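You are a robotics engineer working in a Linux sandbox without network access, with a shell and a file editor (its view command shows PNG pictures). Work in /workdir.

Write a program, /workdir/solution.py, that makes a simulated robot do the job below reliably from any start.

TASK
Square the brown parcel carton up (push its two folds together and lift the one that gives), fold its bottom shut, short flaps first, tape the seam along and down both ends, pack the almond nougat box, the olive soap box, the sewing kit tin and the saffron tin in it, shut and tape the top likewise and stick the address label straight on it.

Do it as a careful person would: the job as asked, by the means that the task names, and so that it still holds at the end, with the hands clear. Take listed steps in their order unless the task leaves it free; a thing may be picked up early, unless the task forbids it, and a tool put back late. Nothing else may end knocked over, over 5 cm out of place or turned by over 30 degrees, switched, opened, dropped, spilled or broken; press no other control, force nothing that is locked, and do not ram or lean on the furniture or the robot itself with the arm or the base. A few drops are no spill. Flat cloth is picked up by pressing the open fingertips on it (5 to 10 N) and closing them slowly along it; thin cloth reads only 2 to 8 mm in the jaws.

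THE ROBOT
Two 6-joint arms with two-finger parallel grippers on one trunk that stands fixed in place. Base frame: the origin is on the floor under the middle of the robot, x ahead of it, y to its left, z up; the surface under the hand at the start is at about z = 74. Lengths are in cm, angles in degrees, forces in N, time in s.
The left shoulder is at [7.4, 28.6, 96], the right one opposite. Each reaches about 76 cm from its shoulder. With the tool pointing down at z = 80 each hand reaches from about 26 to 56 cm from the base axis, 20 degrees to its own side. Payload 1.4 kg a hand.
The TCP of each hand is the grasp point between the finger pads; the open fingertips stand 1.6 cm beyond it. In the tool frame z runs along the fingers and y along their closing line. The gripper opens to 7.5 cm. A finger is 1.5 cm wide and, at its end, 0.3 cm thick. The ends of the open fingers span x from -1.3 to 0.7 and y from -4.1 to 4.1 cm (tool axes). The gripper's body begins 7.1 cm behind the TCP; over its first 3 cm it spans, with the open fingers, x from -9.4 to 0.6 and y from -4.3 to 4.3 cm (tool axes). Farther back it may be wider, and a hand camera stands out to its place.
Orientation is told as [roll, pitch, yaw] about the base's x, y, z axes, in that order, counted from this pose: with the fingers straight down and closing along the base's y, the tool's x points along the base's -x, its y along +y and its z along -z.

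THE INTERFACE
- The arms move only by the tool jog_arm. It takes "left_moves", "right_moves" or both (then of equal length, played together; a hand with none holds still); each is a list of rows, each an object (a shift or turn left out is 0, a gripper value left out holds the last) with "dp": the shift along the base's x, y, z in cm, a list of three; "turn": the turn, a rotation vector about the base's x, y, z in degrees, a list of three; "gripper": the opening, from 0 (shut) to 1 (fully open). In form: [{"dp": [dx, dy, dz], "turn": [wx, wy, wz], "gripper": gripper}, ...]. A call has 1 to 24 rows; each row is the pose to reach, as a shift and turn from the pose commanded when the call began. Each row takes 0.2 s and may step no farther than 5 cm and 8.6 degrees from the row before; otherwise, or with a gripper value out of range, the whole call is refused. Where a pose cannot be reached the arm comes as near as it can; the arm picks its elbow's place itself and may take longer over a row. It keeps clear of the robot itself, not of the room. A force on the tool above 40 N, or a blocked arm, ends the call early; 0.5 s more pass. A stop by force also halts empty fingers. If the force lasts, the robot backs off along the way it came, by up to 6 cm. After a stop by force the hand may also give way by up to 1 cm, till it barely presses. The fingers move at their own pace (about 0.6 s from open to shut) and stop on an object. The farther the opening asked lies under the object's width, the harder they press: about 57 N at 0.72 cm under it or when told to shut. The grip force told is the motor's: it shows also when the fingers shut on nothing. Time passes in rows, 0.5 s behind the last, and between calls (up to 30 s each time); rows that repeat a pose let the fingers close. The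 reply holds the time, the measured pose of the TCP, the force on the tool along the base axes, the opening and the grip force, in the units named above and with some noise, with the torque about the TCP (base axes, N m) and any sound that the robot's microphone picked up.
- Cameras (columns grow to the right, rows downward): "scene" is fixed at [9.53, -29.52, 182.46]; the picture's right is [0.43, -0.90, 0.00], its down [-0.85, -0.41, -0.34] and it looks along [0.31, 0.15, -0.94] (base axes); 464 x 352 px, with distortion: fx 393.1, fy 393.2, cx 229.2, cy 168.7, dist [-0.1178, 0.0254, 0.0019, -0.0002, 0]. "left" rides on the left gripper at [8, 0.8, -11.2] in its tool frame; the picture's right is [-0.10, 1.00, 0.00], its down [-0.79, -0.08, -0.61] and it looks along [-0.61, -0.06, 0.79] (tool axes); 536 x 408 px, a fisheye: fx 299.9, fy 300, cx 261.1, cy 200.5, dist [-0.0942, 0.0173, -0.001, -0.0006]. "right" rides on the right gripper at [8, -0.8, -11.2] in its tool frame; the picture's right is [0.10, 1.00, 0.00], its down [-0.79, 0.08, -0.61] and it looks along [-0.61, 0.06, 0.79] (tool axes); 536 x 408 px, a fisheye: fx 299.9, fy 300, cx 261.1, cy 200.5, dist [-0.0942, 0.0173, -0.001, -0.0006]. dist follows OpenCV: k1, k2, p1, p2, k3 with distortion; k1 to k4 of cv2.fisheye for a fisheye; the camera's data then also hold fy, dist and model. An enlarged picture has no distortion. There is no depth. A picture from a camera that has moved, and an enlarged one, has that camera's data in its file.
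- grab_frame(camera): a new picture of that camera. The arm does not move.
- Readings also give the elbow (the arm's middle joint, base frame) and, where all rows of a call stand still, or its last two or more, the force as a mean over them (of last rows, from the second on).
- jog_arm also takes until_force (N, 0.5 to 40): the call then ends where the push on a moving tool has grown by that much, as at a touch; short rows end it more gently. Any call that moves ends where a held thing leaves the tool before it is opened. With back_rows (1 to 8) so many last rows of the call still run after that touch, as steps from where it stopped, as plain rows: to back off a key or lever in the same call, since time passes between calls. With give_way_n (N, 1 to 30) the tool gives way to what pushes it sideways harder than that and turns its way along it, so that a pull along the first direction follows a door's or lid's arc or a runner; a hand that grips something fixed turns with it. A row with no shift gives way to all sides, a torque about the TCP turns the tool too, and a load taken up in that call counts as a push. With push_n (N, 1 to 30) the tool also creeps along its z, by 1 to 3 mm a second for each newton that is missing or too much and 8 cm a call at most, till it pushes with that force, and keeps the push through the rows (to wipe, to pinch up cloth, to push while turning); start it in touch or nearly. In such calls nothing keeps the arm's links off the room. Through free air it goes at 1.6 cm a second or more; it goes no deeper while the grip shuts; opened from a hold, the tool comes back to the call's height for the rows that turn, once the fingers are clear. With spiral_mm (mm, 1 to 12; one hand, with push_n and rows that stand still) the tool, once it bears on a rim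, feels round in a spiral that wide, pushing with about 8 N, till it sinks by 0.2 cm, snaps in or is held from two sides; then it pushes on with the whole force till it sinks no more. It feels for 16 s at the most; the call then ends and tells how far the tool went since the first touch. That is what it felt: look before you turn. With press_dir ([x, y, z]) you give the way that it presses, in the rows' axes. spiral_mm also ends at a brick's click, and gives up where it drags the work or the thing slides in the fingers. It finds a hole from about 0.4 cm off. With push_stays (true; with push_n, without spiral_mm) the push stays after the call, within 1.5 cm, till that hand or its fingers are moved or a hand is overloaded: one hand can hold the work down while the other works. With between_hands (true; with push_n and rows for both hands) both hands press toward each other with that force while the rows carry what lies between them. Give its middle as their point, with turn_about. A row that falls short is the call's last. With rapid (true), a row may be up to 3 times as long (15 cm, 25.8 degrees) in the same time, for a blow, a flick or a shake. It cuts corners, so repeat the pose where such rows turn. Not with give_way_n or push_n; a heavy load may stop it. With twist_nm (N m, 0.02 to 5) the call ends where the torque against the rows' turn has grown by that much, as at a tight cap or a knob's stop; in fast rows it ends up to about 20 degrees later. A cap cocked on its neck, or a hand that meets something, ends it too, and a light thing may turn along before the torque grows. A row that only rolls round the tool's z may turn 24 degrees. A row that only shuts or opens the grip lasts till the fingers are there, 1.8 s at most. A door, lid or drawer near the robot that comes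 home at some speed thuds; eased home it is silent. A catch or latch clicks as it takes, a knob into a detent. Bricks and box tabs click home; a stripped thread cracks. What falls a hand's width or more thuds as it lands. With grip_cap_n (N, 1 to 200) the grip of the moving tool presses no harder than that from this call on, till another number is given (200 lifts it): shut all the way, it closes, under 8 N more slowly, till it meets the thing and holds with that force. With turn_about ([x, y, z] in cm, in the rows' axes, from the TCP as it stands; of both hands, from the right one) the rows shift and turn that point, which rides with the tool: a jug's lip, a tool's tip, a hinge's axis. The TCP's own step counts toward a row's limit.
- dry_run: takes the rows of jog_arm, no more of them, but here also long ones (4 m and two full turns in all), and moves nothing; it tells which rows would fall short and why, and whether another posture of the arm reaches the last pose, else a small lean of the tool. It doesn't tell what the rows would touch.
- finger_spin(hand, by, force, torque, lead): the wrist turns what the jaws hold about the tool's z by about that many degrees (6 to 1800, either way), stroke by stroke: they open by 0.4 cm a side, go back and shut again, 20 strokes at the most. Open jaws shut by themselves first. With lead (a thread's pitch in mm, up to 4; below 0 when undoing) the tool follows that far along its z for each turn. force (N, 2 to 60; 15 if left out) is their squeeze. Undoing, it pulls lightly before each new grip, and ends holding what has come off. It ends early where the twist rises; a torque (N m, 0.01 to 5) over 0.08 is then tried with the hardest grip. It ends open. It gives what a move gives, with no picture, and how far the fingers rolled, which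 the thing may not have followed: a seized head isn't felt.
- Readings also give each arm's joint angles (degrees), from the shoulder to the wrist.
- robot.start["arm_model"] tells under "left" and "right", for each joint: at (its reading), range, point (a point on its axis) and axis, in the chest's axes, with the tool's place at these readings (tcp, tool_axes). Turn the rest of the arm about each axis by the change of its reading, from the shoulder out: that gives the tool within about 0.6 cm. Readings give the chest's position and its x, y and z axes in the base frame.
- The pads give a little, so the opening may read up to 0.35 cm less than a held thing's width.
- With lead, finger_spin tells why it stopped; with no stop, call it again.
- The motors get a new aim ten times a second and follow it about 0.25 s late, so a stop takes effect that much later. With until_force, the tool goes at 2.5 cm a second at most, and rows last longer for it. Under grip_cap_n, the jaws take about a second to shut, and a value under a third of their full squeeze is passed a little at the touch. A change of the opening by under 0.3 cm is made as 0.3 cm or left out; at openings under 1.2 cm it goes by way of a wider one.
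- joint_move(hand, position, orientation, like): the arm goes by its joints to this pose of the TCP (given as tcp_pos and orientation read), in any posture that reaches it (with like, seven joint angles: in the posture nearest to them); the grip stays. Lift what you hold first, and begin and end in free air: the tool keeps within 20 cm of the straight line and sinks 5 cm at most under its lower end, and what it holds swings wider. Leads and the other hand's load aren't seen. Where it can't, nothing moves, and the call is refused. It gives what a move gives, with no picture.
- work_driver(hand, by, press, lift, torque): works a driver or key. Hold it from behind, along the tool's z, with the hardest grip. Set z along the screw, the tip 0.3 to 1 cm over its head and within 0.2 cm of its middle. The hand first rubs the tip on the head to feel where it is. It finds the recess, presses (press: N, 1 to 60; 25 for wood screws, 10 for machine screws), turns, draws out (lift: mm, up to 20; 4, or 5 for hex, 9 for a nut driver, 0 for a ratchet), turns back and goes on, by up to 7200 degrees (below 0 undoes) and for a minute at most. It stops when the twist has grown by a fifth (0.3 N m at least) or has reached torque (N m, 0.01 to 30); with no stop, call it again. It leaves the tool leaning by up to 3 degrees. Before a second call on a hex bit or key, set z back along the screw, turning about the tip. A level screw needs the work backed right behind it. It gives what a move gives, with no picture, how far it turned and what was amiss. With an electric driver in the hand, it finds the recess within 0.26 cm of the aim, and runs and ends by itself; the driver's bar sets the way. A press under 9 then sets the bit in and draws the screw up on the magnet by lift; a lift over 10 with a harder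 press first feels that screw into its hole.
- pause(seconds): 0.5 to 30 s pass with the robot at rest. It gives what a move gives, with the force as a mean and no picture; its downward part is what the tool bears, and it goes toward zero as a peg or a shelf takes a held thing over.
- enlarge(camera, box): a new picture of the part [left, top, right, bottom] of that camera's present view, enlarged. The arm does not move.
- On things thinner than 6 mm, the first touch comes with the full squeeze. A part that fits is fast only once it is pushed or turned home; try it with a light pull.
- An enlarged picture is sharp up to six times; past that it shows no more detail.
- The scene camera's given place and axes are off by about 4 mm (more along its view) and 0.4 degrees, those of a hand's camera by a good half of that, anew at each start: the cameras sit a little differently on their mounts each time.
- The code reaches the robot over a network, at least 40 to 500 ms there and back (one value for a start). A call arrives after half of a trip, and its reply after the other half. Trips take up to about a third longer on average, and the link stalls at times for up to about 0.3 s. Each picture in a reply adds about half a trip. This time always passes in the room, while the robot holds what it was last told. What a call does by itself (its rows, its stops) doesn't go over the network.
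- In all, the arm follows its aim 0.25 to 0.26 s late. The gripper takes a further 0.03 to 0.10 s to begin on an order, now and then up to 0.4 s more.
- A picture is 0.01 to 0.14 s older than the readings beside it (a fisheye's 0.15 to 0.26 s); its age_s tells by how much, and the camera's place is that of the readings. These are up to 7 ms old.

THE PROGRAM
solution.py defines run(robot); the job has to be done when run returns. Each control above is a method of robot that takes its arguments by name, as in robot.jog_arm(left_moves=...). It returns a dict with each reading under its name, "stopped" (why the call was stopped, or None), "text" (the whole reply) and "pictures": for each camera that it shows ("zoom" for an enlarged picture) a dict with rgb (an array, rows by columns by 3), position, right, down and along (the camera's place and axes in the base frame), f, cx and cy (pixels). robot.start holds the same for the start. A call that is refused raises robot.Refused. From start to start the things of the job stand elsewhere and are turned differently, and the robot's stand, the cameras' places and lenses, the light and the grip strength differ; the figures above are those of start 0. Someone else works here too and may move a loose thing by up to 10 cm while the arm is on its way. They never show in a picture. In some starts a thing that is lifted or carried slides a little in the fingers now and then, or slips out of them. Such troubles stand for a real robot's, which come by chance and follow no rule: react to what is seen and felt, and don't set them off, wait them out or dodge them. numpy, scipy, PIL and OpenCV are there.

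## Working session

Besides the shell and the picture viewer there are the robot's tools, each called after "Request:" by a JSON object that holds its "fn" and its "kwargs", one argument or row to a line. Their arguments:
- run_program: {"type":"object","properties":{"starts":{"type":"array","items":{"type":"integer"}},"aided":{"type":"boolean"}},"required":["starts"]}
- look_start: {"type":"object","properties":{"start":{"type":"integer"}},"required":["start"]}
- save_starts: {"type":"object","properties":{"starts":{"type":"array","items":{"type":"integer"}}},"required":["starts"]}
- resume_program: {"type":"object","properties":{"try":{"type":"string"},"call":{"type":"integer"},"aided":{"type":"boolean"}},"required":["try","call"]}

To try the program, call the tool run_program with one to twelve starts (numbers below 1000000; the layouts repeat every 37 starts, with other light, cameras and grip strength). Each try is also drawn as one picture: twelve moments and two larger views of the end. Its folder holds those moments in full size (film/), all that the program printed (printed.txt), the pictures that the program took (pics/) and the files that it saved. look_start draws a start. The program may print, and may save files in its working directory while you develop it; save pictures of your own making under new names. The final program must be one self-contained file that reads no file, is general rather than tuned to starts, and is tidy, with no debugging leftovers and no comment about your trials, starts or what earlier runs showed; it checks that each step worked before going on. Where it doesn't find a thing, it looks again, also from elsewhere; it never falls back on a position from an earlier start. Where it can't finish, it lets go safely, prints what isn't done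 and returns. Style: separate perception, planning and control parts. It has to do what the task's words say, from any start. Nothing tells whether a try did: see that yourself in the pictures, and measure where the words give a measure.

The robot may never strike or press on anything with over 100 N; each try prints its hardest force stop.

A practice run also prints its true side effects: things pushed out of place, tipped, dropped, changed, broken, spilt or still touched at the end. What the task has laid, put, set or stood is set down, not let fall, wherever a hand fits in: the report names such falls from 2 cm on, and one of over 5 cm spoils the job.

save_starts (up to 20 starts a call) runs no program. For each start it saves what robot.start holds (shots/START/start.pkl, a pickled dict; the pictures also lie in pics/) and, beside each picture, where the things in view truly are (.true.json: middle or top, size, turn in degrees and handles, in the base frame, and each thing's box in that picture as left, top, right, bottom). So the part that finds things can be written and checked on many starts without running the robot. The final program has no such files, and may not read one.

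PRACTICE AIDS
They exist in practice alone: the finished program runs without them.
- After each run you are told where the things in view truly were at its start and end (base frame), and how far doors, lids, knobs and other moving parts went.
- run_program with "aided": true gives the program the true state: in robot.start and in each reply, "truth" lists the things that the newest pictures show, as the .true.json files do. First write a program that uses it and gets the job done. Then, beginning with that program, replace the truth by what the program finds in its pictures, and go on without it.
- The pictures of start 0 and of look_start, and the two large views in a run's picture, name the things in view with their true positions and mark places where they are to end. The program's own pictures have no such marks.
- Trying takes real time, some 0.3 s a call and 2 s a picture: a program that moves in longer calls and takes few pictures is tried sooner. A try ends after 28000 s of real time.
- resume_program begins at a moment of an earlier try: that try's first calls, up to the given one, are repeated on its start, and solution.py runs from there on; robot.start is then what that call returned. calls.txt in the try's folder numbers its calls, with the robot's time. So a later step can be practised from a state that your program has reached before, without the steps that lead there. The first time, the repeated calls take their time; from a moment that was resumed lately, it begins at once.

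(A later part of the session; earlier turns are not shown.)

```bash
cd /workdir; cat prog/g_job.py prog/h_main.py
```

```text
# ======================================================================================
# The job, step by step
# ======================================================================================

# --------------------------------------------------------------------------------------
# Squaring up
# --------------------------------------------------------------------------------------

def pop(arms, eyes, place, firmness):
    """Push the folds together, lift the right one and push on till the carton gives. Returns its left fold, or None."""
    room = arms.room
    for attempt in range(4):
        flat = room.poses["flat"]
        offset = plan_fold_hold(room, flat)
        arms.travel(beside_folds(flat, offset, 7), grip=dict.fromkeys(HANDS, 0))
        if np.less(apart(flat, eyes.flat()), (0.8, 3)).all():
            break
    yaw, left, place = yaw_of(flat[:3, 0]), apply(flat, (offset, FLAT / 2, 0)), place + offset * EX
    clear = left + max(TRUNK_FRONT + 2 - apply(flat, (-WALL / 2 - FLAP, -FLAT / 2, 0))[0], 0) * flat[:3, 0]

    def held(share, force, lift, leans, first=clear):
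        turned, at = yaw * (1 - share), first + share * (place - first)
        return squeezing(at, at + FLAT * unit(FLAT * heading(turned - 90) + lift * EZ), force, turned, leans, (2, 2 * (lift == 0)))

    arms.move(together([beside_folds(flat, offset, -0.7)]), step=1.5)
    slope = 14 + 4 * firmness
    for way in ([held(0, 0, 0, (0, 0), left), held(0, 9, 0, (0, 4), left)], [held(0, 9, 0, (0, 8)), held(0, 9, 3, (0, slope))],
                [held(share, 9, 7, (29 * share ** 2, slope)) for share in (0, 0.25, 0.5, 0.75, 1)]):
        arms.move(together(way), step=1.5, turn=4.0)
        if abs(arms.span() - FLAT) > 3:
            bears = arms.aim["right"][1, 3] - arms.at("right")[1, 3] > 0.9 and arms.fingertip("right")[2] > TABLE + 2
            return vec(*arms.fingertip("left")[:2], TABLE) if bears and abs(yaw) < 8 and 34 < arms.span() < FLAT else None
    widest = arms.span() + 0.06 * 9
    for force, leans in ((14, (29, 6)), (18, (29, -4)), (21, (32, -12)), (24, (37, -15)), (27, (42, -18)), (30, (46, -18)), (33, (48, -18))):
        stop = arms.move(together([held(1, force, 7.5, leans)]), step=1.5, turn=4.0)
        width = arms.span() + 0.06 * force
        if stop or arms.span() < 36:
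            break
        if width < widest - 0.6:
            return place
        widest = max(widest, width)
    return None


def press_over(arms, left, first, seconds):
    """Press the tube's corner well past square and hold it there, since the creases spring back."""
    arms.move({"right": [unfolding(left, angle, 0)["right"] for angle in range(first, 151, 5)]}, step=2)
    arms.wait(seconds)
    back = [unfolding(left, angle, 0)["right"] for angle in range(140, 79, -10)]
    arms.move({"right": back + [shifted(back[-1], (0, -8, 6))]}, step=2)


def square_up(arms, eyes):
    room = arms.room
    start, end = squaring_places(room)
    for attempt in range(4):
        left = pop(arms, eyes, start, attempt)
        if left is not None:
            break
        arms.move({hand: [shifted(arms.at(hand), 5 * EZ)] for hand in HANDS})
        eyes.flat()
    else:
        raise Failure("the flat carton does not give")
    room.take("flat")
    forces = [(28, 18), (33, 10), (40, 6), (50, 4)] + [(angle, 3 if angle < 90 else 1.5) for angle in range(55, 101, 5)]
    shift = vec(np.clip(left[0], end[0] - 3, end[0] + 3), *end[1:]) - left
    arms.move(together([unfolding(left + np.clip((angle - 50) / 45, 0, 1) * shift, angle, force) for angle, force in forces]), step=2)
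    left = left + shift
    off = shifted(arms.aim["left"], (0, 4, 2))
    arms.move({"left": [off, shifted(off, (-2, 5, 8)), pose((34, end[1] + 24, 97), down(0, 0, -20))]}, hold=0)
    press_over(arms, left, 105, 25)
    room.carton = Carton((end[0], end[1] - LONG / 2, 0, 0))
    for attempt in range(3):
        eyes.carton()
        corner = 90 - room.carton.skew
        if corner > 89.5 or attempt == 2:
            break
        left = vec(*room.carton.place[:2], TABLE) + (LONG + SHORT * cosd(corner)) / 2 * EY
        arms.travel({"right": shifted(unfolding(left, corner, 0)["right"], (0, -5, 3))})
        press_over(arms, left, int(corner), 45)
    if not 80 < corner < 105:
        raise Failure("the carton does not stay square")


# --------------------------------------------------------------------------------------
# Moving the carton
# --------------------------------------------------------------------------------------

def carry(arms, place):
    """Pinch the far flap, raise the carton by it if it lies, and stand it at this place."""
    room, lying = arms.room, arms.room.carton.place[3] < 45
    cartons = glide(room.carton, place, 10 if lying else 5)
    before, *way, after = plan_carry(room, cartons)
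    lifted = [arms.bearing("right", shifted(T, 0.8 * EZ), [(1.2 * EZ, carton.T[:3, 3])]) for T, carton in zip(way, cartons)]
    arms.travel({"right": before}, grip={"right": 6.0})
    arms.move({"right": way[:1]}, step=1.5)
    if lying:
        arms.grip("right", 0, 4, hold=6)
        if arms.opening("right") < 0.15:
            arms.grip("right", 6.0)
            arms.move({"right": [before]})
            return
        arms.move({"right": lifted[1:4]}, step=1.2, turn=4.0)
    arms.grip("right", 0, 35, hold=5)
    arms.move({"right": lifted[3 * lying:]}, step=2.0, turn=4.0)
    arms.move({"right": [shifted(way[-1], -0.3 * EZ)]}, step=0.6)
    room.carton = cartons[-1]
    arms.grip("right", 3.5)
    arms.move({"right": [after]})


def stand_at(arms, eyes, place, leeway=1.0):
    for attempt in range(4):
        astray = arms.room.carton.place - place
        if max(np.hypot(*astray[:2]), abs(astray[2]) / 2) < leeway + 0.5 * attempt and astray[3] == 0:
            return
        carry(arms, place - (attempt > 0) * 0.5 * np.clip(astray, -3, 3) * (1, 1, 1, 0))
        eyes.carton()
    if arms.room.carton.place[3] < 45:
        raise Failure("the carton does not stand up")


def swing_over(arms, aside):
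    """Lift the carton between two fingertips, this far off its middle, so that it swings over; set it down on its side."""
    room, first = arms.room, arms.room.carton
    last = Carton(first.place * (1, 1, 0.5, 0) + (4, 0, 0, 0), 0, 90)
    last = last.moved(free_place(room, last, 2.5))
    start, end = apply(first.T, (-aside, 0, 0.2)), apply(last.T, (aside, 0, -0.2))
    aloft = vec(*end[:2], TABLE + 21)
    hold = plan_end_holds(room, [(start, first), (aloft, last), (end, last)])
    arms.travel(hold(start, first.yaw, 0, 3), grip=dict.fromkeys(HANDS, 0))
    arms.move(together([hold(start, first.yaw, force) for force in (0, 7, 15)] + [hold(start + 1.5 * EZ, first.yaw, 15)]),
              step=1.0, turn=3, grip_cap_n=200)
    if abs(arms.span() - LONG) > 2:
        arms.move(together([hold(start, first.yaw, 0), hold(start, first.yaw, 0, 4)]), step=1.2, turn=3)
    else:
        arms.move(together([hold(aloft + 0.7 * (start - aloft) * (1, 1, 0), first.yaw, 15), hold(aloft, last.yaw, 15)]), step=1.2, hold=3)
        arms.move(together([hold(end + 3 * EZ, last.yaw, 15), hold(end, last.yaw, 15)]), step=1.0)
        arms.move(together([hold(end, last.yaw, 0), hold(end, last.yaw, 0, 3)]), step=1.2, turn=3)
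        room.carton = last


def lay_down(arms, eyes):
    for aside in (5.0, 4.5, 5.5, 5.0):
        swing_over(arms, aside)
        if not eyes.bottom_up(eyes.carton()) and arms.room.carton.lower:
            return
        settle(arms, eyes, 1.5)
    raise Failure("the carton does not swing over")


def slide(arms, eyes, place):
    """Slide the carton, once it is stiff, to this place between two fingertips."""
    room = arms.room
    stations = [(apply(carton.T, (0, 0, 1.5)), carton) for carton in glide(room.carton, place, 5)]
    hold, way = plan_end_holds(room, stations[::2]), [(middle, carton.yaw) for middle, carton in stations]
    arms.travel(hold(*way[0], 0, 3), grip=dict.fromkeys(HANDS, 0))
    arms.move(together([hold(*way[0], 0)] + [hold(*station, 9) for station in way]), step=1.2, turn=3, hold=2, grip_cap_n=200)
    arms.move(together([hold(*way[-1], 0), hold(*way[-1], 0, 3)]), step=1.2, turn=3)
    room.carton = room.carton.moved(place)
    eyes.carton()


def settle(arms, eyes, leeway):
    """Slide the carton back to the work spot if it has strayed and has less room where it is."""
    room = arms.room
    spot, spares = work_spot(room, room.carton.lower), Workplace(room, room.carton.lower).spares
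    for attempt in range(2):
        astray = room.carton.place - spot
        cramped = min(spares(room.carton.place)) < min(*spares(spot), 1.0) - leeway / 2
        if max(np.hypot(*astray[:2]), abs(astray[2]) / 2.5) < (1 + attempt / 2) * leeway * (1 if cramped else 2.5):
            return
        slide(arms, eyes, spot)


def turn_parcel(arms, eyes):
    """Slide the parcel round till its seam runs across."""
    room = arms.room
    for attempt in range(2):
        if abs(room.carton.yaw) > 12:
            slide(arms, eyes, free_place(room, room.carton.moved(room.carton.place * (1, 1, 0, 1)), 4) + (0, 0, 5, 0))


# --------------------------------------------------------------------------------------
# Folding
# --------------------------------------------------------------------------------------

SHORT_FLAPS, LONG_FLAPS = dict(left="left", right="right"), dict(left="near", right="far")
OUTSIDE, TWISTED, SPRING_BACK = -27, 50, 0.6


class Folding:
    """Bends two opposite flaps in, one with each hand."""

    def __init__(self, arms, sides, last):
        self.arms, self.sides, self.carton = arms, sides, arms.room.carton
        self.rests = {hand: self.carton.upper[side] or -5 for hand, side in sides.items()}
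        first = OUTSIDE + max(0, min(self.rests.values()))
        self.styles = plan_creasing(arms.room, sides, first, last)
        arms.travel({hand: self.bending(hand, first) for hand in HANDS}, grip=dict.fromkeys(HANDS, 0))

    def bending(self, hand, angle):
        side = self.sides[hand]
        return creasing(self.carton, hand, side, self.styles[hand], angle, crease_force(side, angle, self.rests[hand]))

    def backed(self, hand, angle):
        """Commands with which one hand bends its flap and the other takes that push up, low on its own."""
        backer = other(hand)
        push = crease_force(self.sides[hand], angle, self.rests[hand]) * cosd(angle)
        stands = self.rests[backer] + 1.5 * push
        return {hand: self.bending(hand, angle),
                backer: creasing(self.carton, backer, self.sides[backer], self.styles[backer], stands, push / cosd(stands), True)}

    def break_creases(self):
        for hand in HANDS[::-1]:
            angles = [angle for angle in (-18, -5, 4, 12, 20, 30, 40, 50, 60) if angle > self.rests[hand] - 16]
            self.arms.move(together([self.backed(hand, angle) for angle in angles]), step=1.2, turn=4.0)
            self.rests[hand] = 30
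            self.arms.move(together([self.backed(hand, angle) for angle in (45, 30, 20)]), step=1.5, turn=4.0, hold=0)

    def bend(self, first, last, hands=HANDS):
        self.arms.move({hand: [self.bending(hand, angle) for angle in range(first, last + 1, 10)] for hand in hands},
                       step=1.2, turn=4.0)
        self.carton.upper.update({self.sides[hand]: last for hand in hands})

    def let_go(self, rest, hands=HANDS):
        self.rests.update(dict.fromkeys(hands, rest))
        ways = {hand: [self.bending(hand, angle) for angle in range(self.carton.upper[self.sides[hand]] - 10, rest - 26, -10)]
                for hand in hands}
        self.arms.move({hand: way + [shifted(way[-1], 3 * EZ)] for hand, way in ways.items()}, step=2.5)
        self.carton.upper.update({self.sides[hand]: rest for hand in hands})


def fold_long_flaps(arms, eyes):
    settle(arms, eyes, 1.5)
    folding = Folding(arms, LONG_FLAPS, 100)
    folding.bend(20, 100)
    arms.wait(8)
    folding.let_go(53)
    eyes.carton()
    settle(arms, eyes, 1.0)


def twist_in(arms, eyes, hand, side, last):
    """Pinch a flap and turn it in till its crease has given. Unlike a push, that neither shifts nor flattens the carton."""
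    room, torque = arms.room, 2.25 * (LONG + SHORT - SIDES[side][1])
    for deeper in (0, 1, 1.5):
        carton = room.carton
        grip = plan_twisting(room, hand, side, last, arms.body(other(hand)).at(arms.at(other(hand))))
        grip = (*grip[:2], grip[2] - deeper, grip[3])
        arms.travel({hand: twisting(carton, hand, side, grip, 0, off=6)}, grip={hand: 4.5})
        arms.move({hand: [twisting(carton, hand, side, grip, 0)]}, step=1.5)
        arms.grip(hand, 0, 200, hold=4)
        pinched = arms.holds(hand, CARD)
        if pinched:
            arms.move({hand: [twisting(carton, hand, side, grip, angle, torque) for angle in np.linspace(10, last, 5)]}, step=1.2, turn=4.0, hold=8)
            pinched, carton.upper[side] = arms.holds(hand, CARD), round(SPRING_BACK * last)
            arms.move({hand: [twisting(carton, hand, side, grip, carton.upper[side])]}, step=1.2, turn=4.0)
        arms.grip(hand, 2.5)
        arms.move({hand: [twisting(carton, hand, side, grip, carton.upper[side], off=6)]})
        if pinched:
            return
        carton.upper[side] = 0
        eyes.carton(hand)
    raise Failure(f"the {side} flap slips from the fingers")


def start_short_flaps(arms, eyes):
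    for side in ("right", "left"):
        twist_in(arms, eyes, "left", side, 45)
        eyes.carton()
    if arms.room.carton.lower:
        settle(arms, eyes, 1.5)
    folding = Folding(arms, SHORT_FLAPS, 140)
    folding.break_creases()
    return folding


def fold_bottom(arms, eyes):
    stand_at(arms, eyes, work_spot(arms.room, 0), 2.5)
    folding = start_short_flaps(arms, eyes)
    folding.bend(20, 140)
    arms.wait(8)
    folding.let_go(95)
    for side in ("far", "near"):
        eyes.carton()
        twist_in(arms, eyes, "right", side, TWISTED)
    eyes.carton()
    fold_long_flaps(arms, eyes)


def fold_top(arms, eyes):
    """The goods keep the left short flap from being folded over, so a finger holds it under the long ones."""
    room = arms.room
    eyes.carton()
    folding = start_short_flaps(arms, eyes)
    folding.bend(20, 110)
    folding.bend(120, 140, ["right"])
    arms.wait(10)
    folding.let_go(95, ["right"])
    style = plan_holding(room, TWISTED)
    for side in ("far", "near"):
        arms.move({"left": [holding(room.carton, style, 7)]}, step=1.2, turn=4.0)
        eyes.carton("right")
        twist_in(arms, eyes, "right", side, TWISTED)
    free = shifted(holding(room.carton, style), 2 * EZ)
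    arms.move({"left": [free, shifted(free, 4 * EZ + 3 * room.carton.outward("left"))]}, step=2)
    room.carton.upper["left"] = 90
    eyes.carton()
    fold_long_flaps(arms, eyes)


# --------------------------------------------------------------------------------------
# Taping
# --------------------------------------------------------------------------------------

def hover(arms, eyes, hand, name, plan, opening):
    """Bring a hand over a thing and look at it from there, till the thing is where it was thought to be."""
    for attempt in range(6):
        expected, (above, at) = arms.room.poses[name], plan()
        arms.travel({hand: above}, grip={hand: opening})
        seen = eyes.close_look(hand, name)
        if seen is None:
            arms.park()
            eyes.find(name)
        elif np.less(apart(expected, seen), (1.5, 8)).all():
            return seen @ inv(expected) @ above, seen @ inv(expected) @ at
    raise Failure(f"the {name} does not stay in sight")


def pick(arms, eyes, hand, name, plan, opening, width, force):
    """Close a hand on a thing, which may be moved up to the last. Returns the poses above it and at it."""
    for attempt in range(5):
        above, at = hover(arms, eyes, hand, name, plan, opening)
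        expected = arms.room.poses[name]
        stop = arms.move({hand: [above, at]}, step=1.5, hold=2, until_force=20)
        seen = eyes.close_look(hand, name)
        slack = (opening - width) / 2 + 0.3
        if arms.at(hand)[2, 3] < at[2, 3] + 0.9 and (seen is None or np.less(apart(expected, seen), (1 + slack, 14)).all()):
            arms.grip(hand, 0, force, hold=5)
            if arms.holds(hand, width):
                arms.room.put(name, expected)
                return above, at
            arms.grip(hand, opening)
        arms.move({hand: [above]})
    raise Failure(f"the {name} does not come into the hand")


def take_gun(arms, eyes):
    """Take the gun lightly by the end of its handle, let it swing down as the hand tips up, and clamp it. Returns the grip."""
    room = arms.room

    def plan():
        return [at_handle(apply(room.poses["gun"], (-10.3, HANDLE[1], up)), yaw_of(room.poses["gun"][:3, 0])) for up in (7, 0)]

    arms.park("right")
    x, y, _ = pick(arms, eyes, "left", "gun", plan, 5.5, HANDLE_WIDTH, 15)[1][:3, 3]
    lay = room.take("gun")
    if room.gun_home is None or apart(lay, room.gun_home)[0] > 5:
        room.gun_home = lay
    way = [at_handle(vec(x + share * (54 - x), y, z), yaw_of(lay[:3, 0]), lean, force) for share, z, lean, force in
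           ((0, 82, 0, 2), (0.1, 91, 10, 2), (0.3, 99, 30, 3), (0.5, 106, 55, 4), (0.8, 111, 90, 4), (1, 116, 118, 4))]
    arms.move({"left": way[:3]}, step=1.5, turn=4)
    arms.move({"left": way[3:]}, step=1.5, turn=4, hold=3)
    arms.grip("left", 0, 200, hold=3)
    if not arms.holds("left", HANDLE_WIDTH):
        room.put("gun", lay)
        return None
    grip = eyes.gun_grip()
    arms.carrying("left", placed(inv(grip), GUN_BODY), (GUN_WEIGHT, apply(inv(grip), GUN_MIDDLE)))
    return grip


def return_gun(arms, along):
    """Let the gun, held this far along it, swing part of the way back in the fingers, stand its nose on the table and lay it down."""
    home = arms.room.gun_home
    yaw, nose = yaw_of(home[:3, 0]), apply(home, (15.3, 0, -GUN_HEIGHT / 2))
    handle = apply(home, (along - 1.0, HANDLE[1], 0))

    def hanging(x, z, lean):
        return at_handle(vec(x, handle[1], z), yaw, lean, GUN_WEIGHT)

    def lowering(tilt, lean, force, up=0.0):
        return at_handle(apply(turn_about(nose, home[:3, 1], tilt), handle) + up * EZ, yaw, lean, force)

    arms.travel({"left": pose((52, handle[1], 114), down(yaw, 105))})
    arms.carrying("left")
    arms.grip("left", 0, 15, hold=3)
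    arms.move({"left": [hanging(48, 108, 60), hanging(45, 106, 28)]}, step=1.5, turn=4, hold=2)
    arms.grip("left", 0, 200, hold=3)
    arms.move({"left": [lowering(66, 70, 6, 5), lowering(66, 70, 1)]}, step=1.5, turn=4, hold=2)
    arms.move({"left": [lowering(55, 60, -1), lowering(45, 40, -1)]}, step=1.5, turn=4, grip={"left": 0}, grip_cap_n=18)
    arms.move({"left": [lowering(tilt, lean, 0) for tilt, lean in ((35, 22), (25, 8), (12, 0), (0, 0))]}, step=1.5, turn=4, hold=2)
    arms.grip("left", 5.5)
    arms.move({"left": [at_handle(handle + 8 * EZ, yaw)]})
    arms.room.put("gun", home)


class Taping:
    """Runs the gun in the left hand along the seam while the right hand holds the carton."""

    def __init__(self, arms, eyes, grip):
        self.arms, self.eyes, self.carton = arms, eyes, arms.room.carton
        self.grip, self.aside = grip, 0.0
        self.across, self.ahead = self.carton.T[:3, 0], -self.carton.T[:3, 1]

    def astray(self, station):
        """From where the roller should be to where it is, by the arm's readings."""
        return apply(self.arms.at("left") @ inv(self.grip), ROLLER) - apply(seam_station(self.carton, *station)[0], ROLLER)

    def roll(self, stations, **options):
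        way = [shifted(rolling(self.carton, self.grip, *station), self.aside * self.across) for station in stations]
        self.arms.move({"left": way}, **{"step": 1.0, "turn": 4.0, "hold": 0, **options})
        return self.astray(stations[-1])

    def lay(self, stations, **options):
        """Roll on, steering back to the seam."""
        astray = self.roll(stations, **options)
        if np.linalg.norm(astray) > 3.5:
            raise Failure("the tape gun has left the seam")
        self.aside -= 0.7 * astray @ self.across
        return astray

    def line_up(self, station, bias=0.0):
        for attempt in range(3):
            beside = self.roll([station], step=1.5, hold=1) @ self.across - bias
            if abs(beside) < 0.25:
                break
            self.aside -= beside

    def sight(self, spreads, height=None):
        """Learn from the scene camera how the gun truly hangs from the hand."""
        self.grip = self.eyes.sight_gun(self.grip, vec(*spreads), height)

    def feel(self, station, outward, give):
        """Learn the same from a face that the roller bears on. The arm gives way somewhat more than it reads."""
        error = np.clip(self.astray(station) @ outward + give, -1.5, 1.5)
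        self.grip = inv(shifted(self.arms.at("left") @ inv(self.grip), -error * outward)) @ self.arms.at("left")

    def first_wall(self):
        for station, spreads in ((OVER_FIRST, (0.8, 1, 1, 3, 5, 4)), (ABOVE_FIRST, (0.5, 0.5, 0.5, 2, 2, 2))):
            self.roll([station], step=2.5, hold=2)
            self.sight(spreads)
        self.line_up(BEFORE_FIRST, 0.3)
        self.roll([ON_FIRST], hold=1)
        self.feel(ON_FIRST, -self.ahead, 0.7)
        self.lay(UP_FIRST_WALL[:1])

    def mount_top(self):
        """Come over the corner and set the roller down just beyond it."""
        way = UP_FIRST_WALL[1:]
        for attempt in range(3):
            along, *rest = ONTO_TOP
            aim = along = along + 0.8 * attempt
            for _ in range(3):
                short = along - aim - self.roll(way + [(aim, *rest, 0, 1.6)], hold=1) @ self.ahead
                aim, way = aim + short, []
                if abs(short) < 0.4:
                    break
            if self.roll([(aim - short, *rest, 6)], hold=1)[2] > -1.8:
                return
            way = [ABOVE_FIRST]
        raise Failure("the roller does not get onto the carton")

    def last_wall(self):
        self.feel(SECOND_HALF[-1], EZ, 0.35)
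        self.roll(OFF_TOP)
        self.line_up(BEFORE_LAST)
        self.lay(DOWN_LAST_WALL)
        self.roll(CUT, step=2)

    def run(self):
        arms, carton = self.arms, self.carton
        arms.travel({"left": seam_station(carton, *OVER_FIRST)[0] @ self.grip})
        seam, edge = plan_taping(arms.room, carton.shut(), self.grip)
        arms.travel({"right": seam_hold(carton, *seam, 0, 8.5)}, grip={"right": 7.5})
        arms.move({"right": [seam_hold(carton, *seam, force, off) for force, off in ((0, 5), (8, 3.5), (12, 0))]}, step=1.2)
        arms.room.carton = carton.shut()
        self.first_wall()
        self.mount_top()
        self.lay([MIDWAY])
        self.feel(MIDWAY, EZ, 0.35)
        arms.move({"right": [seam_hold(carton, *seam, 0, 0), seam_hold(carton, *seam, 0, 3)]}, step=2, hold=0)
        arms.move({"right": [edge_hold(carton, *edge, force, off) for force, off in ((0, 3), (0, 0), (12, 0))]}, step=2, grip={"right": 0})
        for station in SECOND_HALF:
            self.sight((0.5, 0.5, 0.5, 2, 2, 2), carton.T[2, 3] + TOP + ROLLER_RADIUS)
            self.lay([station])
        self.last_wall()
        self.roll([(-8, 0, ON_TOP, -8, 0, 7)], step=3)
        arms.move({"right": [edge_hold(carton, *edge, 0, 4)]})
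        arms.park("right")


def tape_seam(arms, eyes):
    for attempt in range(3):
        grip = take_gun(arms, eyes)
        if grip is None:
            continue
        try:
            Taping(arms, eyes, grip).run()
        except Failure as trouble:
            print("Taping broke off:", trouble)
            back_off(arms)
        if arms.holds("left", HANDLE_WIDTH):
            return_gun(arms, grip[0, 3])
        arms.carrying("left")
        taped = eyes.taped()
        arms.park()
        eyes.find("gun")
        if taped:
            return
        settle(arms, eyes, 1.0)
    raise Failure("the tape does not cover the seam")


def back_off(arms):
    """Lift both hands from whatever they touch."""
    for hand in HANDS[::-1]:
        arms.move({hand: [arms.bearing(hand, shifted(arms.at(hand), up * EZ)) for up in (0, 8)]}, step=1.5)
    arms.park("right")


# --------------------------------------------------------------------------------------
# Packing and labelling
# --------------------------------------------------------------------------------------

def turn_over(arms, eyes):
    lay_down(arms, eyes)
    stand_at(arms, eyes, work_spot(arms.room, 90), 6)
    settle(arms, eyes, 1.0)


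def pack(arms, eyes, name):
    room, (width, length, _) = arms.room, GOODS[name]
    for attempt in range(3):
        above, at = pick(arms, eyes, "right", name, lambda: plan_fetching(room, name), 7.5, width, 14)
        arms.carrying("right", placed(inv(at) @ room.take(name), np.array([(0, y, 0, width / 2) for y in (1 - length / 2, 0, length / 2 - 1)])))
        stow = stowing(room.carton, *SLOTS[name])
        arms.move({"right": [above]}, step=1.5)
        if arms.holds("right", width):
            arms.travel({"right": stow[0]})
        if arms.holds("right", width):
            arms.move({"right": stow[1:]}, step=1.5, hold=2)
            arms.grip("right", width + 1.1)
            arms.carrying("right")
            arms.move({"right": stow[-2::-1]}, step=2)
            if eyes.packed(name) or not eyes.astray(name):
                return
        else:
            arms.carrying("right")
            if not eyes.astray(name):
                arms.travel({"right": stow[0]}, grip={"right": 7.5})
                if eyes.packed(name):
                    return
                eyes.find(name)
    raise Failure(f"the {name} does not get into the carton")


def take_label(arms, eyes):
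    """Peel the label off its feeder and hold it over the parcel. Returns its place there, and the grip and tilt for laying it."""
    room = arms.room
    for attempt in range(3):
        arms.travel({"left": plan_viewing(room, "left", room.poses["label"][:3, 3], 22)}, grip={"left": 4.5})
        if eyes.close_look("left", "label") is None:
            arms.park()
            eyes.find("label")
            continue
        label = room.poses["label"]
        grip, tilt, (side, *lay) = plan_labelling(room)
        pinch = shifted(label_grip(label, *grip, *tilt), 0.9 * EZ + 0.5 * attempt * label[:3, 0])
        arms.travel({"left": shifted(pinch, -4 * label[:3, 0])})
        arms.move({"left": [pinch]}, step=1, hold=2)
        arms.grip("left", 0, 200, hold=4)
        arms.move({"left": [shifted(pinch, up * EZ - back * label[:3, 0]) for up, back in ((1.5, 1), (5, 1), (11, 0))]}, step=0.8)
        place = label_place(room.carton, side)
        arms.travel({"left": laying(place, *grip, *lay, 10)})
        motion = eyes.held_label(shifted(place, arms.fingertip("left") - apply(place, (1.5 - LABEL[0] / 2, 0, 0))))
        if motion is not None:
            return place, inv(motion) @ place, (*grip, *lay)
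        if not eyes.shows("label"):
            return place, place, (*grip, *lay)
    raise Failure("the label does not come off its feeder")


def stick_label(arms, eyes):
    room = arms.room
    turn_parcel(arms, eyes)
    arms.park("right")
    place, aim, hold = take_label(arms, eyes)
    R = plan_smoothing(room, place, arms.body("left").at(laying(aim, *hold, 1.2)))
    arms.travel({"right": smoothing(place, R, 9, 0, 0, 6)}, grip={"right": 0})
    arms.move({"left": [laying(aim, *hold, height) for height in (10, 7, 5.5, 4, 2.5, 1.2)]}, step=0.5, hold=2)
    arms.move({"right": [smoothing(place, R, 3.5, 0, *press) for press in ((0, 3), (0, 0), (6, 0))]}, step=1.5)
    arms.grip("left", 0.9)
    arms.move({"left": [shifted(arms.aim["left"], up * EZ - back * place[:3, 0]) for up, back in ((0, 4), (5, 7))]}, step=0.7)
    arms.park("left")
    spots = [(0, 0), (-4.2, 0), (-4.2, 2.6), (0, 2.6), (4.2, 2.6), (4.2, -2.6), (0, -2.6), (-4.2, -2.6)]
    arms.move({"right": [smoothing(place, R, 3.5, 0, 0, 2)] + [
        smoothing(place, R, *spot, *press) for spot in spots for press in ((0, 2), (0, 0), (6, 0), (6, 0), (0, 0), (0, 2))]}, step=1.5)
    eyes.carton()
    stuck = eyes.stuck_label(place)
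    if stuck is None or abs(wrap(yaw_of(stuck[:3, 0]) - room.carton.yaw, 90)) > 8:
        raise Failure("the label does not lie straight on the parcel")


STEPS = [("look the table over", lambda arms, eyes: eyes.survey()), ("square the carton up", square_up),
         ("fold the bottom shut", fold_bottom), ("tape the bottom", tape_seam), ("turn the carton over", turn_over),
         *[(f"pack the {name}", lambda arms, eyes, name=name: pack(arms, eyes, name)) for name in GOODS],
         ("fold the top shut", fold_top), ("tape the top", tape_seam), ("stick the label on", stick_label)]


def let_go(arms):
    """Leave things safely: put down what is held, open the hands and withdraw them."""
    if arms.weight["left"] and arms.holds("left", HANDLE_WIDTH):
        back_off(arms)
        return_gun(arms, UPRIGHT_GRIP[0, 3])
    for hand in HANDS:
        if arms.held[hand] is not None:
            arms.move({hand: [shifted(arms.at(hand), (TABLE + 2 - arms.at(hand)[2, 3]) * EZ)]}, step=1.5, until_force=12)
        arms.grip(hand, min(arms.opening(hand) + 2, 7.5))
        arms.carrying(hand)
    back_off(arms)
    arms.park()


def run(robot):
    arms = Arms(robot, Room())
    eyes = Eyes(arms)
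    for done, (_, step) in enumerate(STEPS):
        try:
            step(arms, eyes)
        except (Failure, robot.Refused) as trouble:
            print(f"Stopped: {trouble}. Not done:", "; ".join(what for what, _ in STEPS[done:]))
            with contextlib.suppress(Failure, robot.Refused):
                let_go(arms)
            return
    print("The parcel is packed, taped and labelled.")
```

```bash
cd /workdir; cat prog/e_control.py prog/f_eyes.py
```

```text
# ======================================================================================
# Control
# ======================================================================================

def other(hand):
    return HANDS[hand == "left"]


def together(commands):
    """A list of commands for both hands as a way for each."""
    return {hand: [command[hand] for command in commands] for hand in commands[0]}


class Arms:
    """Moves the two arms and keeps track of what they were last told."""

    def __init__(self, robot, room):
        self.robot, self.room = robot, room
        self.state = dict(robot.start)
        BIAS.update(dict.fromkeys(HANDS, UNBIASED))
        self.aim = {hand: self.at(hand) for hand in HANDS}
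        self.held = dict.fromkeys(HANDS)
        self.weight = dict.fromkeys(HANDS)
        self.rests = {hand: rest_pose(hand) for hand in HANDS}
        self.heard = []

    def reading(self, hand):
        R = Rotation.from_euler("xyz", self.state[hand + "_orientation"], degrees=True).as_matrix()
        return pose(self.state[hand + "_tcp_pos"], R @ TOOL_DOWN)

    def at(self, hand):
        return as_true(hand, self.reading(hand))

    def allow_for(self, biases):
        """From now on, reckon with these biases of the arms."""
        self.aim = {hand: as_true(hand, as_read(hand, self.aim[hand]), biases[hand]) for hand in HANDS}
        BIAS.update(biases)

    def fingertip(self, hand):
        return apply(self.at(hand), FINGER_END.mean(axis=0))

    def span(self):
        return np.linalg.norm(self.fingertip("left") - self.fingertip("right"))

    def opening(self, hand):
        return self.state[hand + "_opening"]

    def force(self, hand):
        return vec(*self.state[hand + "_ft_force"])

    def body(self, hand, opening=None, tips=True):
        return Body(hand, self.opening(hand) if opening is None else opening, self.held[hand], tips)

    def obstacles(self, hand=None, without=()):
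        """The room and, if a hand is named, the other arm as it stands."""
        balls = None if hand is None else self.body(other(hand)).at(self.at(other(hand)))
        return Obstacles(self.room.blocks(without), balls)

    def call(self, name, **arguments):
        reply = getattr(self.robot, name)(**arguments)
        self.state.update(reply)
        self.heard += [sound.strip() for sound in (reply.get("heard") or "").split(",") if sound.strip()]
        return reply

    def look(self, camera):
        return Camera(self.call("grab_frame", camera=camera)["pictures"][camera])

    def enlarge(self, camera, box):
        return Camera(self.call("enlarge", camera=camera, box=[int(b) for b in box])["pictures"]["zoom"])

    def wait(self, seconds):
        while seconds >= 0.5:
            self.call("pause", seconds=min(seconds, 30))
            seconds -= 30

    def bearing(self, hand, T, loads=()):
        """The command that holds the hand at T with what it carries, and with these further loads."""
        carried = [] if self.weight[hand] is None else [(self.weight[hand][0] * EZ, apply(T, self.weight[hand][1]))]
        return exerting(hand, T, carried + list(loads))

    def play(self, rows, grip=None, **options):
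        """Send rows of poses, as many for each hand. Returns None, or why the arms stopped short."""
        for first in range(0, len(next(iter(rows.values()))), 24):
            moves = {}
            for hand, poses in rows.items():
                A, *read = (as_read(hand, T) for T in (self.aim[hand], *poses[first:first + 24]))
                jaws = {"gripper": grip[hand] / 7.5} if grip and hand in grip else {}
                moves[hand + "_moves"] = [dict(dp=(T - A)[:3, 3].tolist(), turn=rotvec((T @ inv(A))[:3, :3]).tolist(), **jaws)
                                          for T in read]
            reply = self.call("jog_arm", **moves, **options)
            stop = reply["stopped"] or next((key for key in reply if "out of reach" in key), None)
            for hand, poses in rows.items():
                self.aim[hand] = self.bearing(hand, self.at(hand)) if stop else poses[first:first + 24][-1]
            if stop:
                return stop
        return None

    def move(self, ways, step=3.0, turn=6.0, hold=1, grip=None, **options):
        """Go through way points, a list for each hand, on straight lines and in step with each other."""
        rows = {hand: [] for hand in ways}
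        last = {hand: self.aim[hand] for hand in ways}
        for k in range(max(len(way) for way in ways.values())):
            goal = {hand: within_reach(hand, way[min(k, len(way) - 1)]) for hand, way in ways.items()}
            count = max(1, *(math.ceil(max(d / step, a / turn) - 1e-6) for d, a in
                             (apart(last[hand], goal[hand]) for hand in ways)))
            for hand in ways:
                rows[hand] += [blend(last[hand], goal[hand], (i + 1) / count) for i in range(count)]
            last = goal
        return self.play({hand: rows[hand] + [last[hand]] * hold for hand in ways}, grip, **options)

    def grip(self, hand, opening, force=200, hold=2):
        self.move({hand: [self.aim[hand]]}, hold=hold, grip={hand: opening}, grip_cap_n=force)

    def holds(self, hand, width):
        """Whether the jaws stand as they would on a thing this wide."""
        return max(width - 0.45, width / 2) < self.opening(hand) < width + 0.45

    def carrying(self, hand, balls=None, weight=None):
        """Note the shape and the weight (N, and where it acts) of what a hand has taken up, or that it is empty."""
        self.held[hand], self.weight[hand] = balls, weight

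    def park(self, *hands):
        goals = {hand: self.rests[hand] for hand in hands or HANDS if apart(self.aim[hand], self.rests[hand])[0] > 2}
        if goals:
            self.travel(goals)

    def travel(self, goals, grip=None, without=()):
        """Bring hands to these poses through free air, round whatever is in the way."""
        for attempt in range(3):
            stop = None
            for ways in self.schedule(goals, grip or {}, without):
                ways = {hand: [self.bearing(hand, arm_frames(hand, q)[-1]) for q in way] for hand, way in ways.items()}
                slow = any(self.weight[hand] for hand in ways)
                stop = stop or self.move(ways, step=3.5 if slow else 4.3, turn=5.0 if slow else 7.5, grip=grip)
            if stop is None or all(np.less(apart(self.at(hand), T), (3, 9)).all() for hand, T in goals.items()):
                return self.true_up(goals)
        raise Failure("an arm cannot get to where it is needed")

    def true_up(self, goals):
        """In free air: take up what the readings still differ from these poses."""
        gaps = {hand: apart(self.at(hand), T) for hand, T in goals.items()}
        astray = [hand for hand, (distance, angle) in gaps.items() if distance > 0.7 or angle > 2.5]
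        for hand in astray:
            self.aim[hand] = self.bearing(hand, self.at(hand))
        if astray:
            self.move({hand: [self.bearing(hand, goals[hand])] for hand in astray})

    def schedule(self, goals, grip, without):
        """Joint rows for the hands: together if they stay apart, else one after the other."""
        bodies = {hand: self.body(hand, max(self.opening(hand), grip.get(hand, 0))) for hand in HANDS}
        blocks, plans = self.room.blocks(without), []
        for order in itertools.permutations(goals):
            stands, ways, worst = {hand: self.at(hand) for hand in HANDS}, {}, 0.0
            for hand in order:
                obstacles = Obstacles(blocks, bodies[other(hand)].at(stands[other(hand)]))
                nodes, lack = route(bodies[hand], stands[hand], goals[hand], obstacles)
                ways[hand] = [q for qa, qb in zip(nodes, nodes[1:]) for q in joint_line(qa, qb, 6.5) + [qb]][:-1]
                stands[hand], worst = goals[hand], max(worst, lack)
            plans.append((worst, ways))
            if worst < 0.3:
                break
        ways = min(plans, key=lambda plan: plan[0])[1]
        if len(ways) == 2:
            count = max(len(way) for way in ways.values())
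            even = {hand: [way[math.ceil((k + 1) * len(way) / count) - 1] for k in range(count)]
                    for hand, way in ways.items()}
            if all(arms_gap(bodies["left"].at_joints(a), bodies["right"].at_joints(b)) > 2
                   for a, b in zip(even["left"], even["right"])):
                return [even]
        return [{hand: way} for hand, way in ways.items()]


# ======================================================================================
# Looking: which pictures are taken, and what the room's record learns from them
# ======================================================================================

# The hand that handles each thing, the middle of the part of the table where it is sought, and that part's reach
HAUNTS = {"gun": ("left", (50, 27), (18, 16)), "label": ("left", (48, 45), (18, 14)), "flat": ("right", (42, -8), (16, 22)),
          **dict.fromkeys(GOODS, ("right", (46, -35), (28, 28)))}


class Eyes:
    """Takes pictures and keeps the room's record in step with what they show."""

    def __init__(self, arms):
        self.arms, self.room = arms, arms.room
        self.greys, self.mounts = {}, dict.fromkeys(("scene", *HANDS), pose())
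        self.scene = self.look("scene")

    def prepared(self, camera, name):
        if name in HANDS:
            camera.T = self.arms.at(name) @ inv(self.arms.reading(name)) @ camera.T @ self.mounts[name]
        else:
            camera.T = self.mounts[name] @ camera.T
        if name not in self.greys:
            self.greys[name] = grey_of(camera)
        camera.grey = self.greys[name]
        camera.hide(TRUNK)
        for hand in HANDS:
            camera.hide(limbs(hand, self.arms.at(hand), self.arms.opening(hand))[:3 if hand == name else None])
        return camera

    def look(self, name):
        return self.prepared(self.arms.look(name), name)

    def zoom(self, points, spare):
        """An enlarged scene picture of these points and of so many pixels around them."""
        pixels, size = self.scene.project(points), vec(*self.scene.rgb.shape[1::-1])
        box = *np.clip(pixels.min(axis=0) - spare, 0, size - 40), *np.clip(pixels.max(axis=0) + spare, 40, size)
        return self.prepared(self.arms.enlarge("scene", box), "scene")

    def look_at(self, hand, target, distance, *view):
        self.arms.travel({hand: plan_viewing(self.room, hand, target, distance, *view)}, grip={hand: 7.5})
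        return self.look(hand)

    def note(self, name, T):
        if T is not None:
            self.room.put(name, T)
        return T

    # The things on the table

    def haunt(self, name):
        _, middle, reach = HAUNTS[name]
        if name == "label" and "gun" in self.room.poses:
            middle, reach = self.room.poses["gun"][:2, 3] + (-2, 16), (14, 8)
        return level(*middle, TABLE, 0), reach

    def find(self, name, camera=None):
        """Seek a thing with the scene camera and, failing that, with a hand's camera from several places."""
        hand, (near, reach) = HAUNTS[name][0], self.haunt(name)
        camera = camera or self.zoom(apply(near, rectangle(*2 * vec(*reach) + np.abs(LOOKS[name].parts).max())), 8)
        found = spot_thing(camera, name, near, reach)
        if found is not None:
            return self.note(name, found)
        for shift in ((0, 0), *CORNERS / 2):
            target = near[:3, 3] + (*np.multiply(shift, reach), 3)
            found = spot_thing(self.look_at(hand, target, 30), name, pose(target), (14, 14))
            if found is not None:
                return self.note(name, found)
        raise Failure(f"the {name} is nowhere to be seen")

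    def bounds(self, camera):
        room = self.room
        beside = room.poses["gun"][1, 3] if "gun" in room.poses else 22
        room.near_edge, foot, end = find_bounds(camera, beside)
        room.things["leaflet"] = leaflet_blocks(foot, end)
        room.things["wall"] = [span((-40, beside + 25, 60), (120, 100, 170))]

    def survey(self):
        """Find the bounds of the workplace and all the things, from behind arms that hide as little as may be."""
        arms, room = self.arms, self.room
        for name in ("gun", "label"):
            self.note(name, spot_thing(self.scene, name, *self.haunt(name)))
        self.bounds(self.scene)
        arms.rests = {hand: plan_rest(room, hand, self.scene.T[:3, 3]) for hand in HANDS}
        arms.park()
        self.find("flat")
        self.calibrate()
        whole = self.look("scene")
        self.find("gun")
        self.bounds(whole)
        self.find("label")
        self.goods(GOODS)

    def goods(self, names):
        """Find these goods, and whatever else stands among them."""
        near, reach = self.haunt(NOUGAT)
        camera = self.zoom(apply(near, rectangle(*2 * vec(*reach))), 8)
        for name in names:
            self.find(name, camera)
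        known = [apply(T, LOOKS[name].parts) for name, T in self.room.poses.items() if name in (*GOODS, "flat") and name in self.room.things]
        self.room.things["clutter"] = find_clutter(camera, np.vstack(known))

    def calibrate(self):
        """Learn how the arms and the cameras are off, from many views of the flat carton while it lies still."""
        arms, room = self.arms, self.room
        for attempt in range(3):
            flat, views = self.flat(), []
            for hand in HANDS:
                for T in plan_inspection(room, hand, arms.body(other(hand)).at(arms.at(other(hand)))):
                    arms.travel({hand: T}, grip={hand: 0})
                    arms.wait(0.5)
                    camera = self.look(hand)
                    views.append((hand, arms.reading(hand), camera))
                arms.park()
            if np.less(apart(flat, self.flat()), (0.5, 1.5)).all():
                biases, mounts, flat, errors = calibrate_arms(views, flat)
                if len(errors) > 300 and np.median(errors) < 0.25:
                    break
        else:
            raise Failure("the cameras do not agree on where the flat carton lies")
        self.mounts = dict(mounts, scene=calibrate_scene(self.zoom(apply(flat, LOOKS["flat"].parts[0]), 20), flat))
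        arms.allow_for(biases)
        room.put("flat", flat)

    def flat(self):
        near = self.room.poses["flat"]
        found = spot_thing(self.zoom(apply(near, LOOKS["flat"].parts[0]), 35), "flat", near, (14, 14), 0.5)
        if found is None:
            self.arms.park()
            return self.find("flat")
        return self.note("flat", found)

    def shows(self, name):
        """Whether the scene camera still shows a thing where it was."""
        near = self.room.poses[name]
        return spot_thing(self.zoom(apply(near, rectangle(24, 24)), 4), name, near, (4, 4)) is not None

    def close_look(self, hand, name):
        """The pose of a thing near where it was, as this hand's camera shows it; None if it does not."""
        part = "handle" if name == "gun" else name
        return self.note(name, spot_thing(self.look(hand), part, self.room.poses[name], (12, 12), 0.3))

    # The carton

    def carton(self, *hands, loose=()):
        """Park the hands (both, if none is named) and find the carton. The angles of loose flaps are taken as seen."""
        self.arms.park(*hands)
        old = self.room.carton
        for attempt in range(4):
            camera = (self.zoom(outline(old)[:, :3], (14, 60)[attempt]) if attempt < 2 else
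                      self.look_at("right", old.T[:3, 3], 38, (65, 45)[attempt - 2]))
            found, share, contrast = find_carton(camera, old, loose)
            if share > 0.4 and contrast > 0.55:
                self.room.carton = Carton(found.place, {**old.upper, **{side: found.upper[side] for side in loose}}, old.lower, found.skew)
                return camera
        raise Failure("the carton is not to be seen as it should be")

    def bottom_up(self, camera):
        """Whether the carton that was to be laid on its side still shows its tape on top."""
        standing = find_carton(camera, Carton((*self.room.carton.place[:3], 90), 90))[0]
        if np.sum(tape_on(camera, standing.T @ level(0, 0, TOP + CARD, 90), 20, 10) > 0.1) > 4:
            self.room.carton = Carton(standing.place, 90)
            return True
        return False

    def taped(self):
        """Whether tape lies all along the seam and down both ends."""
        camera, carton = self.carton(), self.room.carton
        if np.any(tape_on(camera, carton.T @ level(0, 0, TOP + CARD, 90), LONG - 1.5, 12) < 0.06):
            return False
        walls = {hand: carton.flap_frame(hand, 0) @ pose((CARD / 2, 0, -2.3), rot(EY, 90)) for hand in HANDS}
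        self.arms.travel({hand: plan_viewing(self.room, hand, wall[:3, 3], 24, 40, yaw_of(-wall[:3, 2])) for hand, wall in walls.items()},
                         grip=dict.fromkeys(HANDS, 7.5))
        return not any(0 < len(found := tape_on(self.look(hand), wall, 4, 2)) and found.max() < 0.04 for hand, wall in walls.items())

    def packed(self, name):
        """Whether the right hand's camera shows this good in the carton."""
        plan = Plan(self.look("right"), self.room.carton.T, (SHORT / 2, LONG / 2), 0.2)
        return np.sum(plan.evidence(**LOOKS[name].colours) > 0.6) * plan.cell ** 2 > 2

    def astray(self, name):
        """Whether the scene camera shows this good on the table."""
        self.arms.park()
        near, reach = level(44, -15, TABLE, 0), (30, 48)
        found = spot_thing(self.zoom(apply(near, rectangle(*2 * vec(*reach))), 4), name, near, reach)
        if found is None or (np.abs(apply(inv(self.room.carton.T), found[:3, 3])[:2]) < (SHORT / 2, LONG / 2)).all():
            return False
        self.room.put(name, found)
        return True

    # Things in the left hand

    def gun_grip(self):
        """How the gun has come to hang in the fingers."""
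        grip, _, contrast = find_gun(self.look("left"), self.arms.at("left"), UPRIGHT_GRIP, vec(2, 0.1, 0.6, 1, 6, 1))
        return grip if contrast > 0.3 else UPRIGHT_GRIP

    def sight_gun(self, grip, spreads, height=None):
        """The grip that makes the arm's readings agree with where the scene camera sees the gun."""
        tool = self.arms.at("left")
        camera = self.zoom(apply(tool @ inv(grip), HELD_GUN.reshape(-1, 3)), 22)
        seen, share, contrast = find_gun(camera, tool, grip, spreads, height)
        return seen if share > 0.25 and contrast > 0.25 else grip

    def held_label(self, near):
        """The motion from this level pose to the label's in the hand; None if it is not in sight."""
        motion, share, contrast = find_held_label(self.zoom(apply(near, rectangle(22, 22, -3)), 6), near)
        return motion if share > 0.5 and contrast > 0.45 else None

    def stuck_label(self, place):
        """The label's pose on the parcel, near this one; None if it is not there."""
        camera = self.zoom(outline(self.room.carton)[:, :3], 14)
        seen, share, contrast = fit_thing(camera, "stuck", place)
        return place if share < 0.5 else seen if contrast > 0.45 else None
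```

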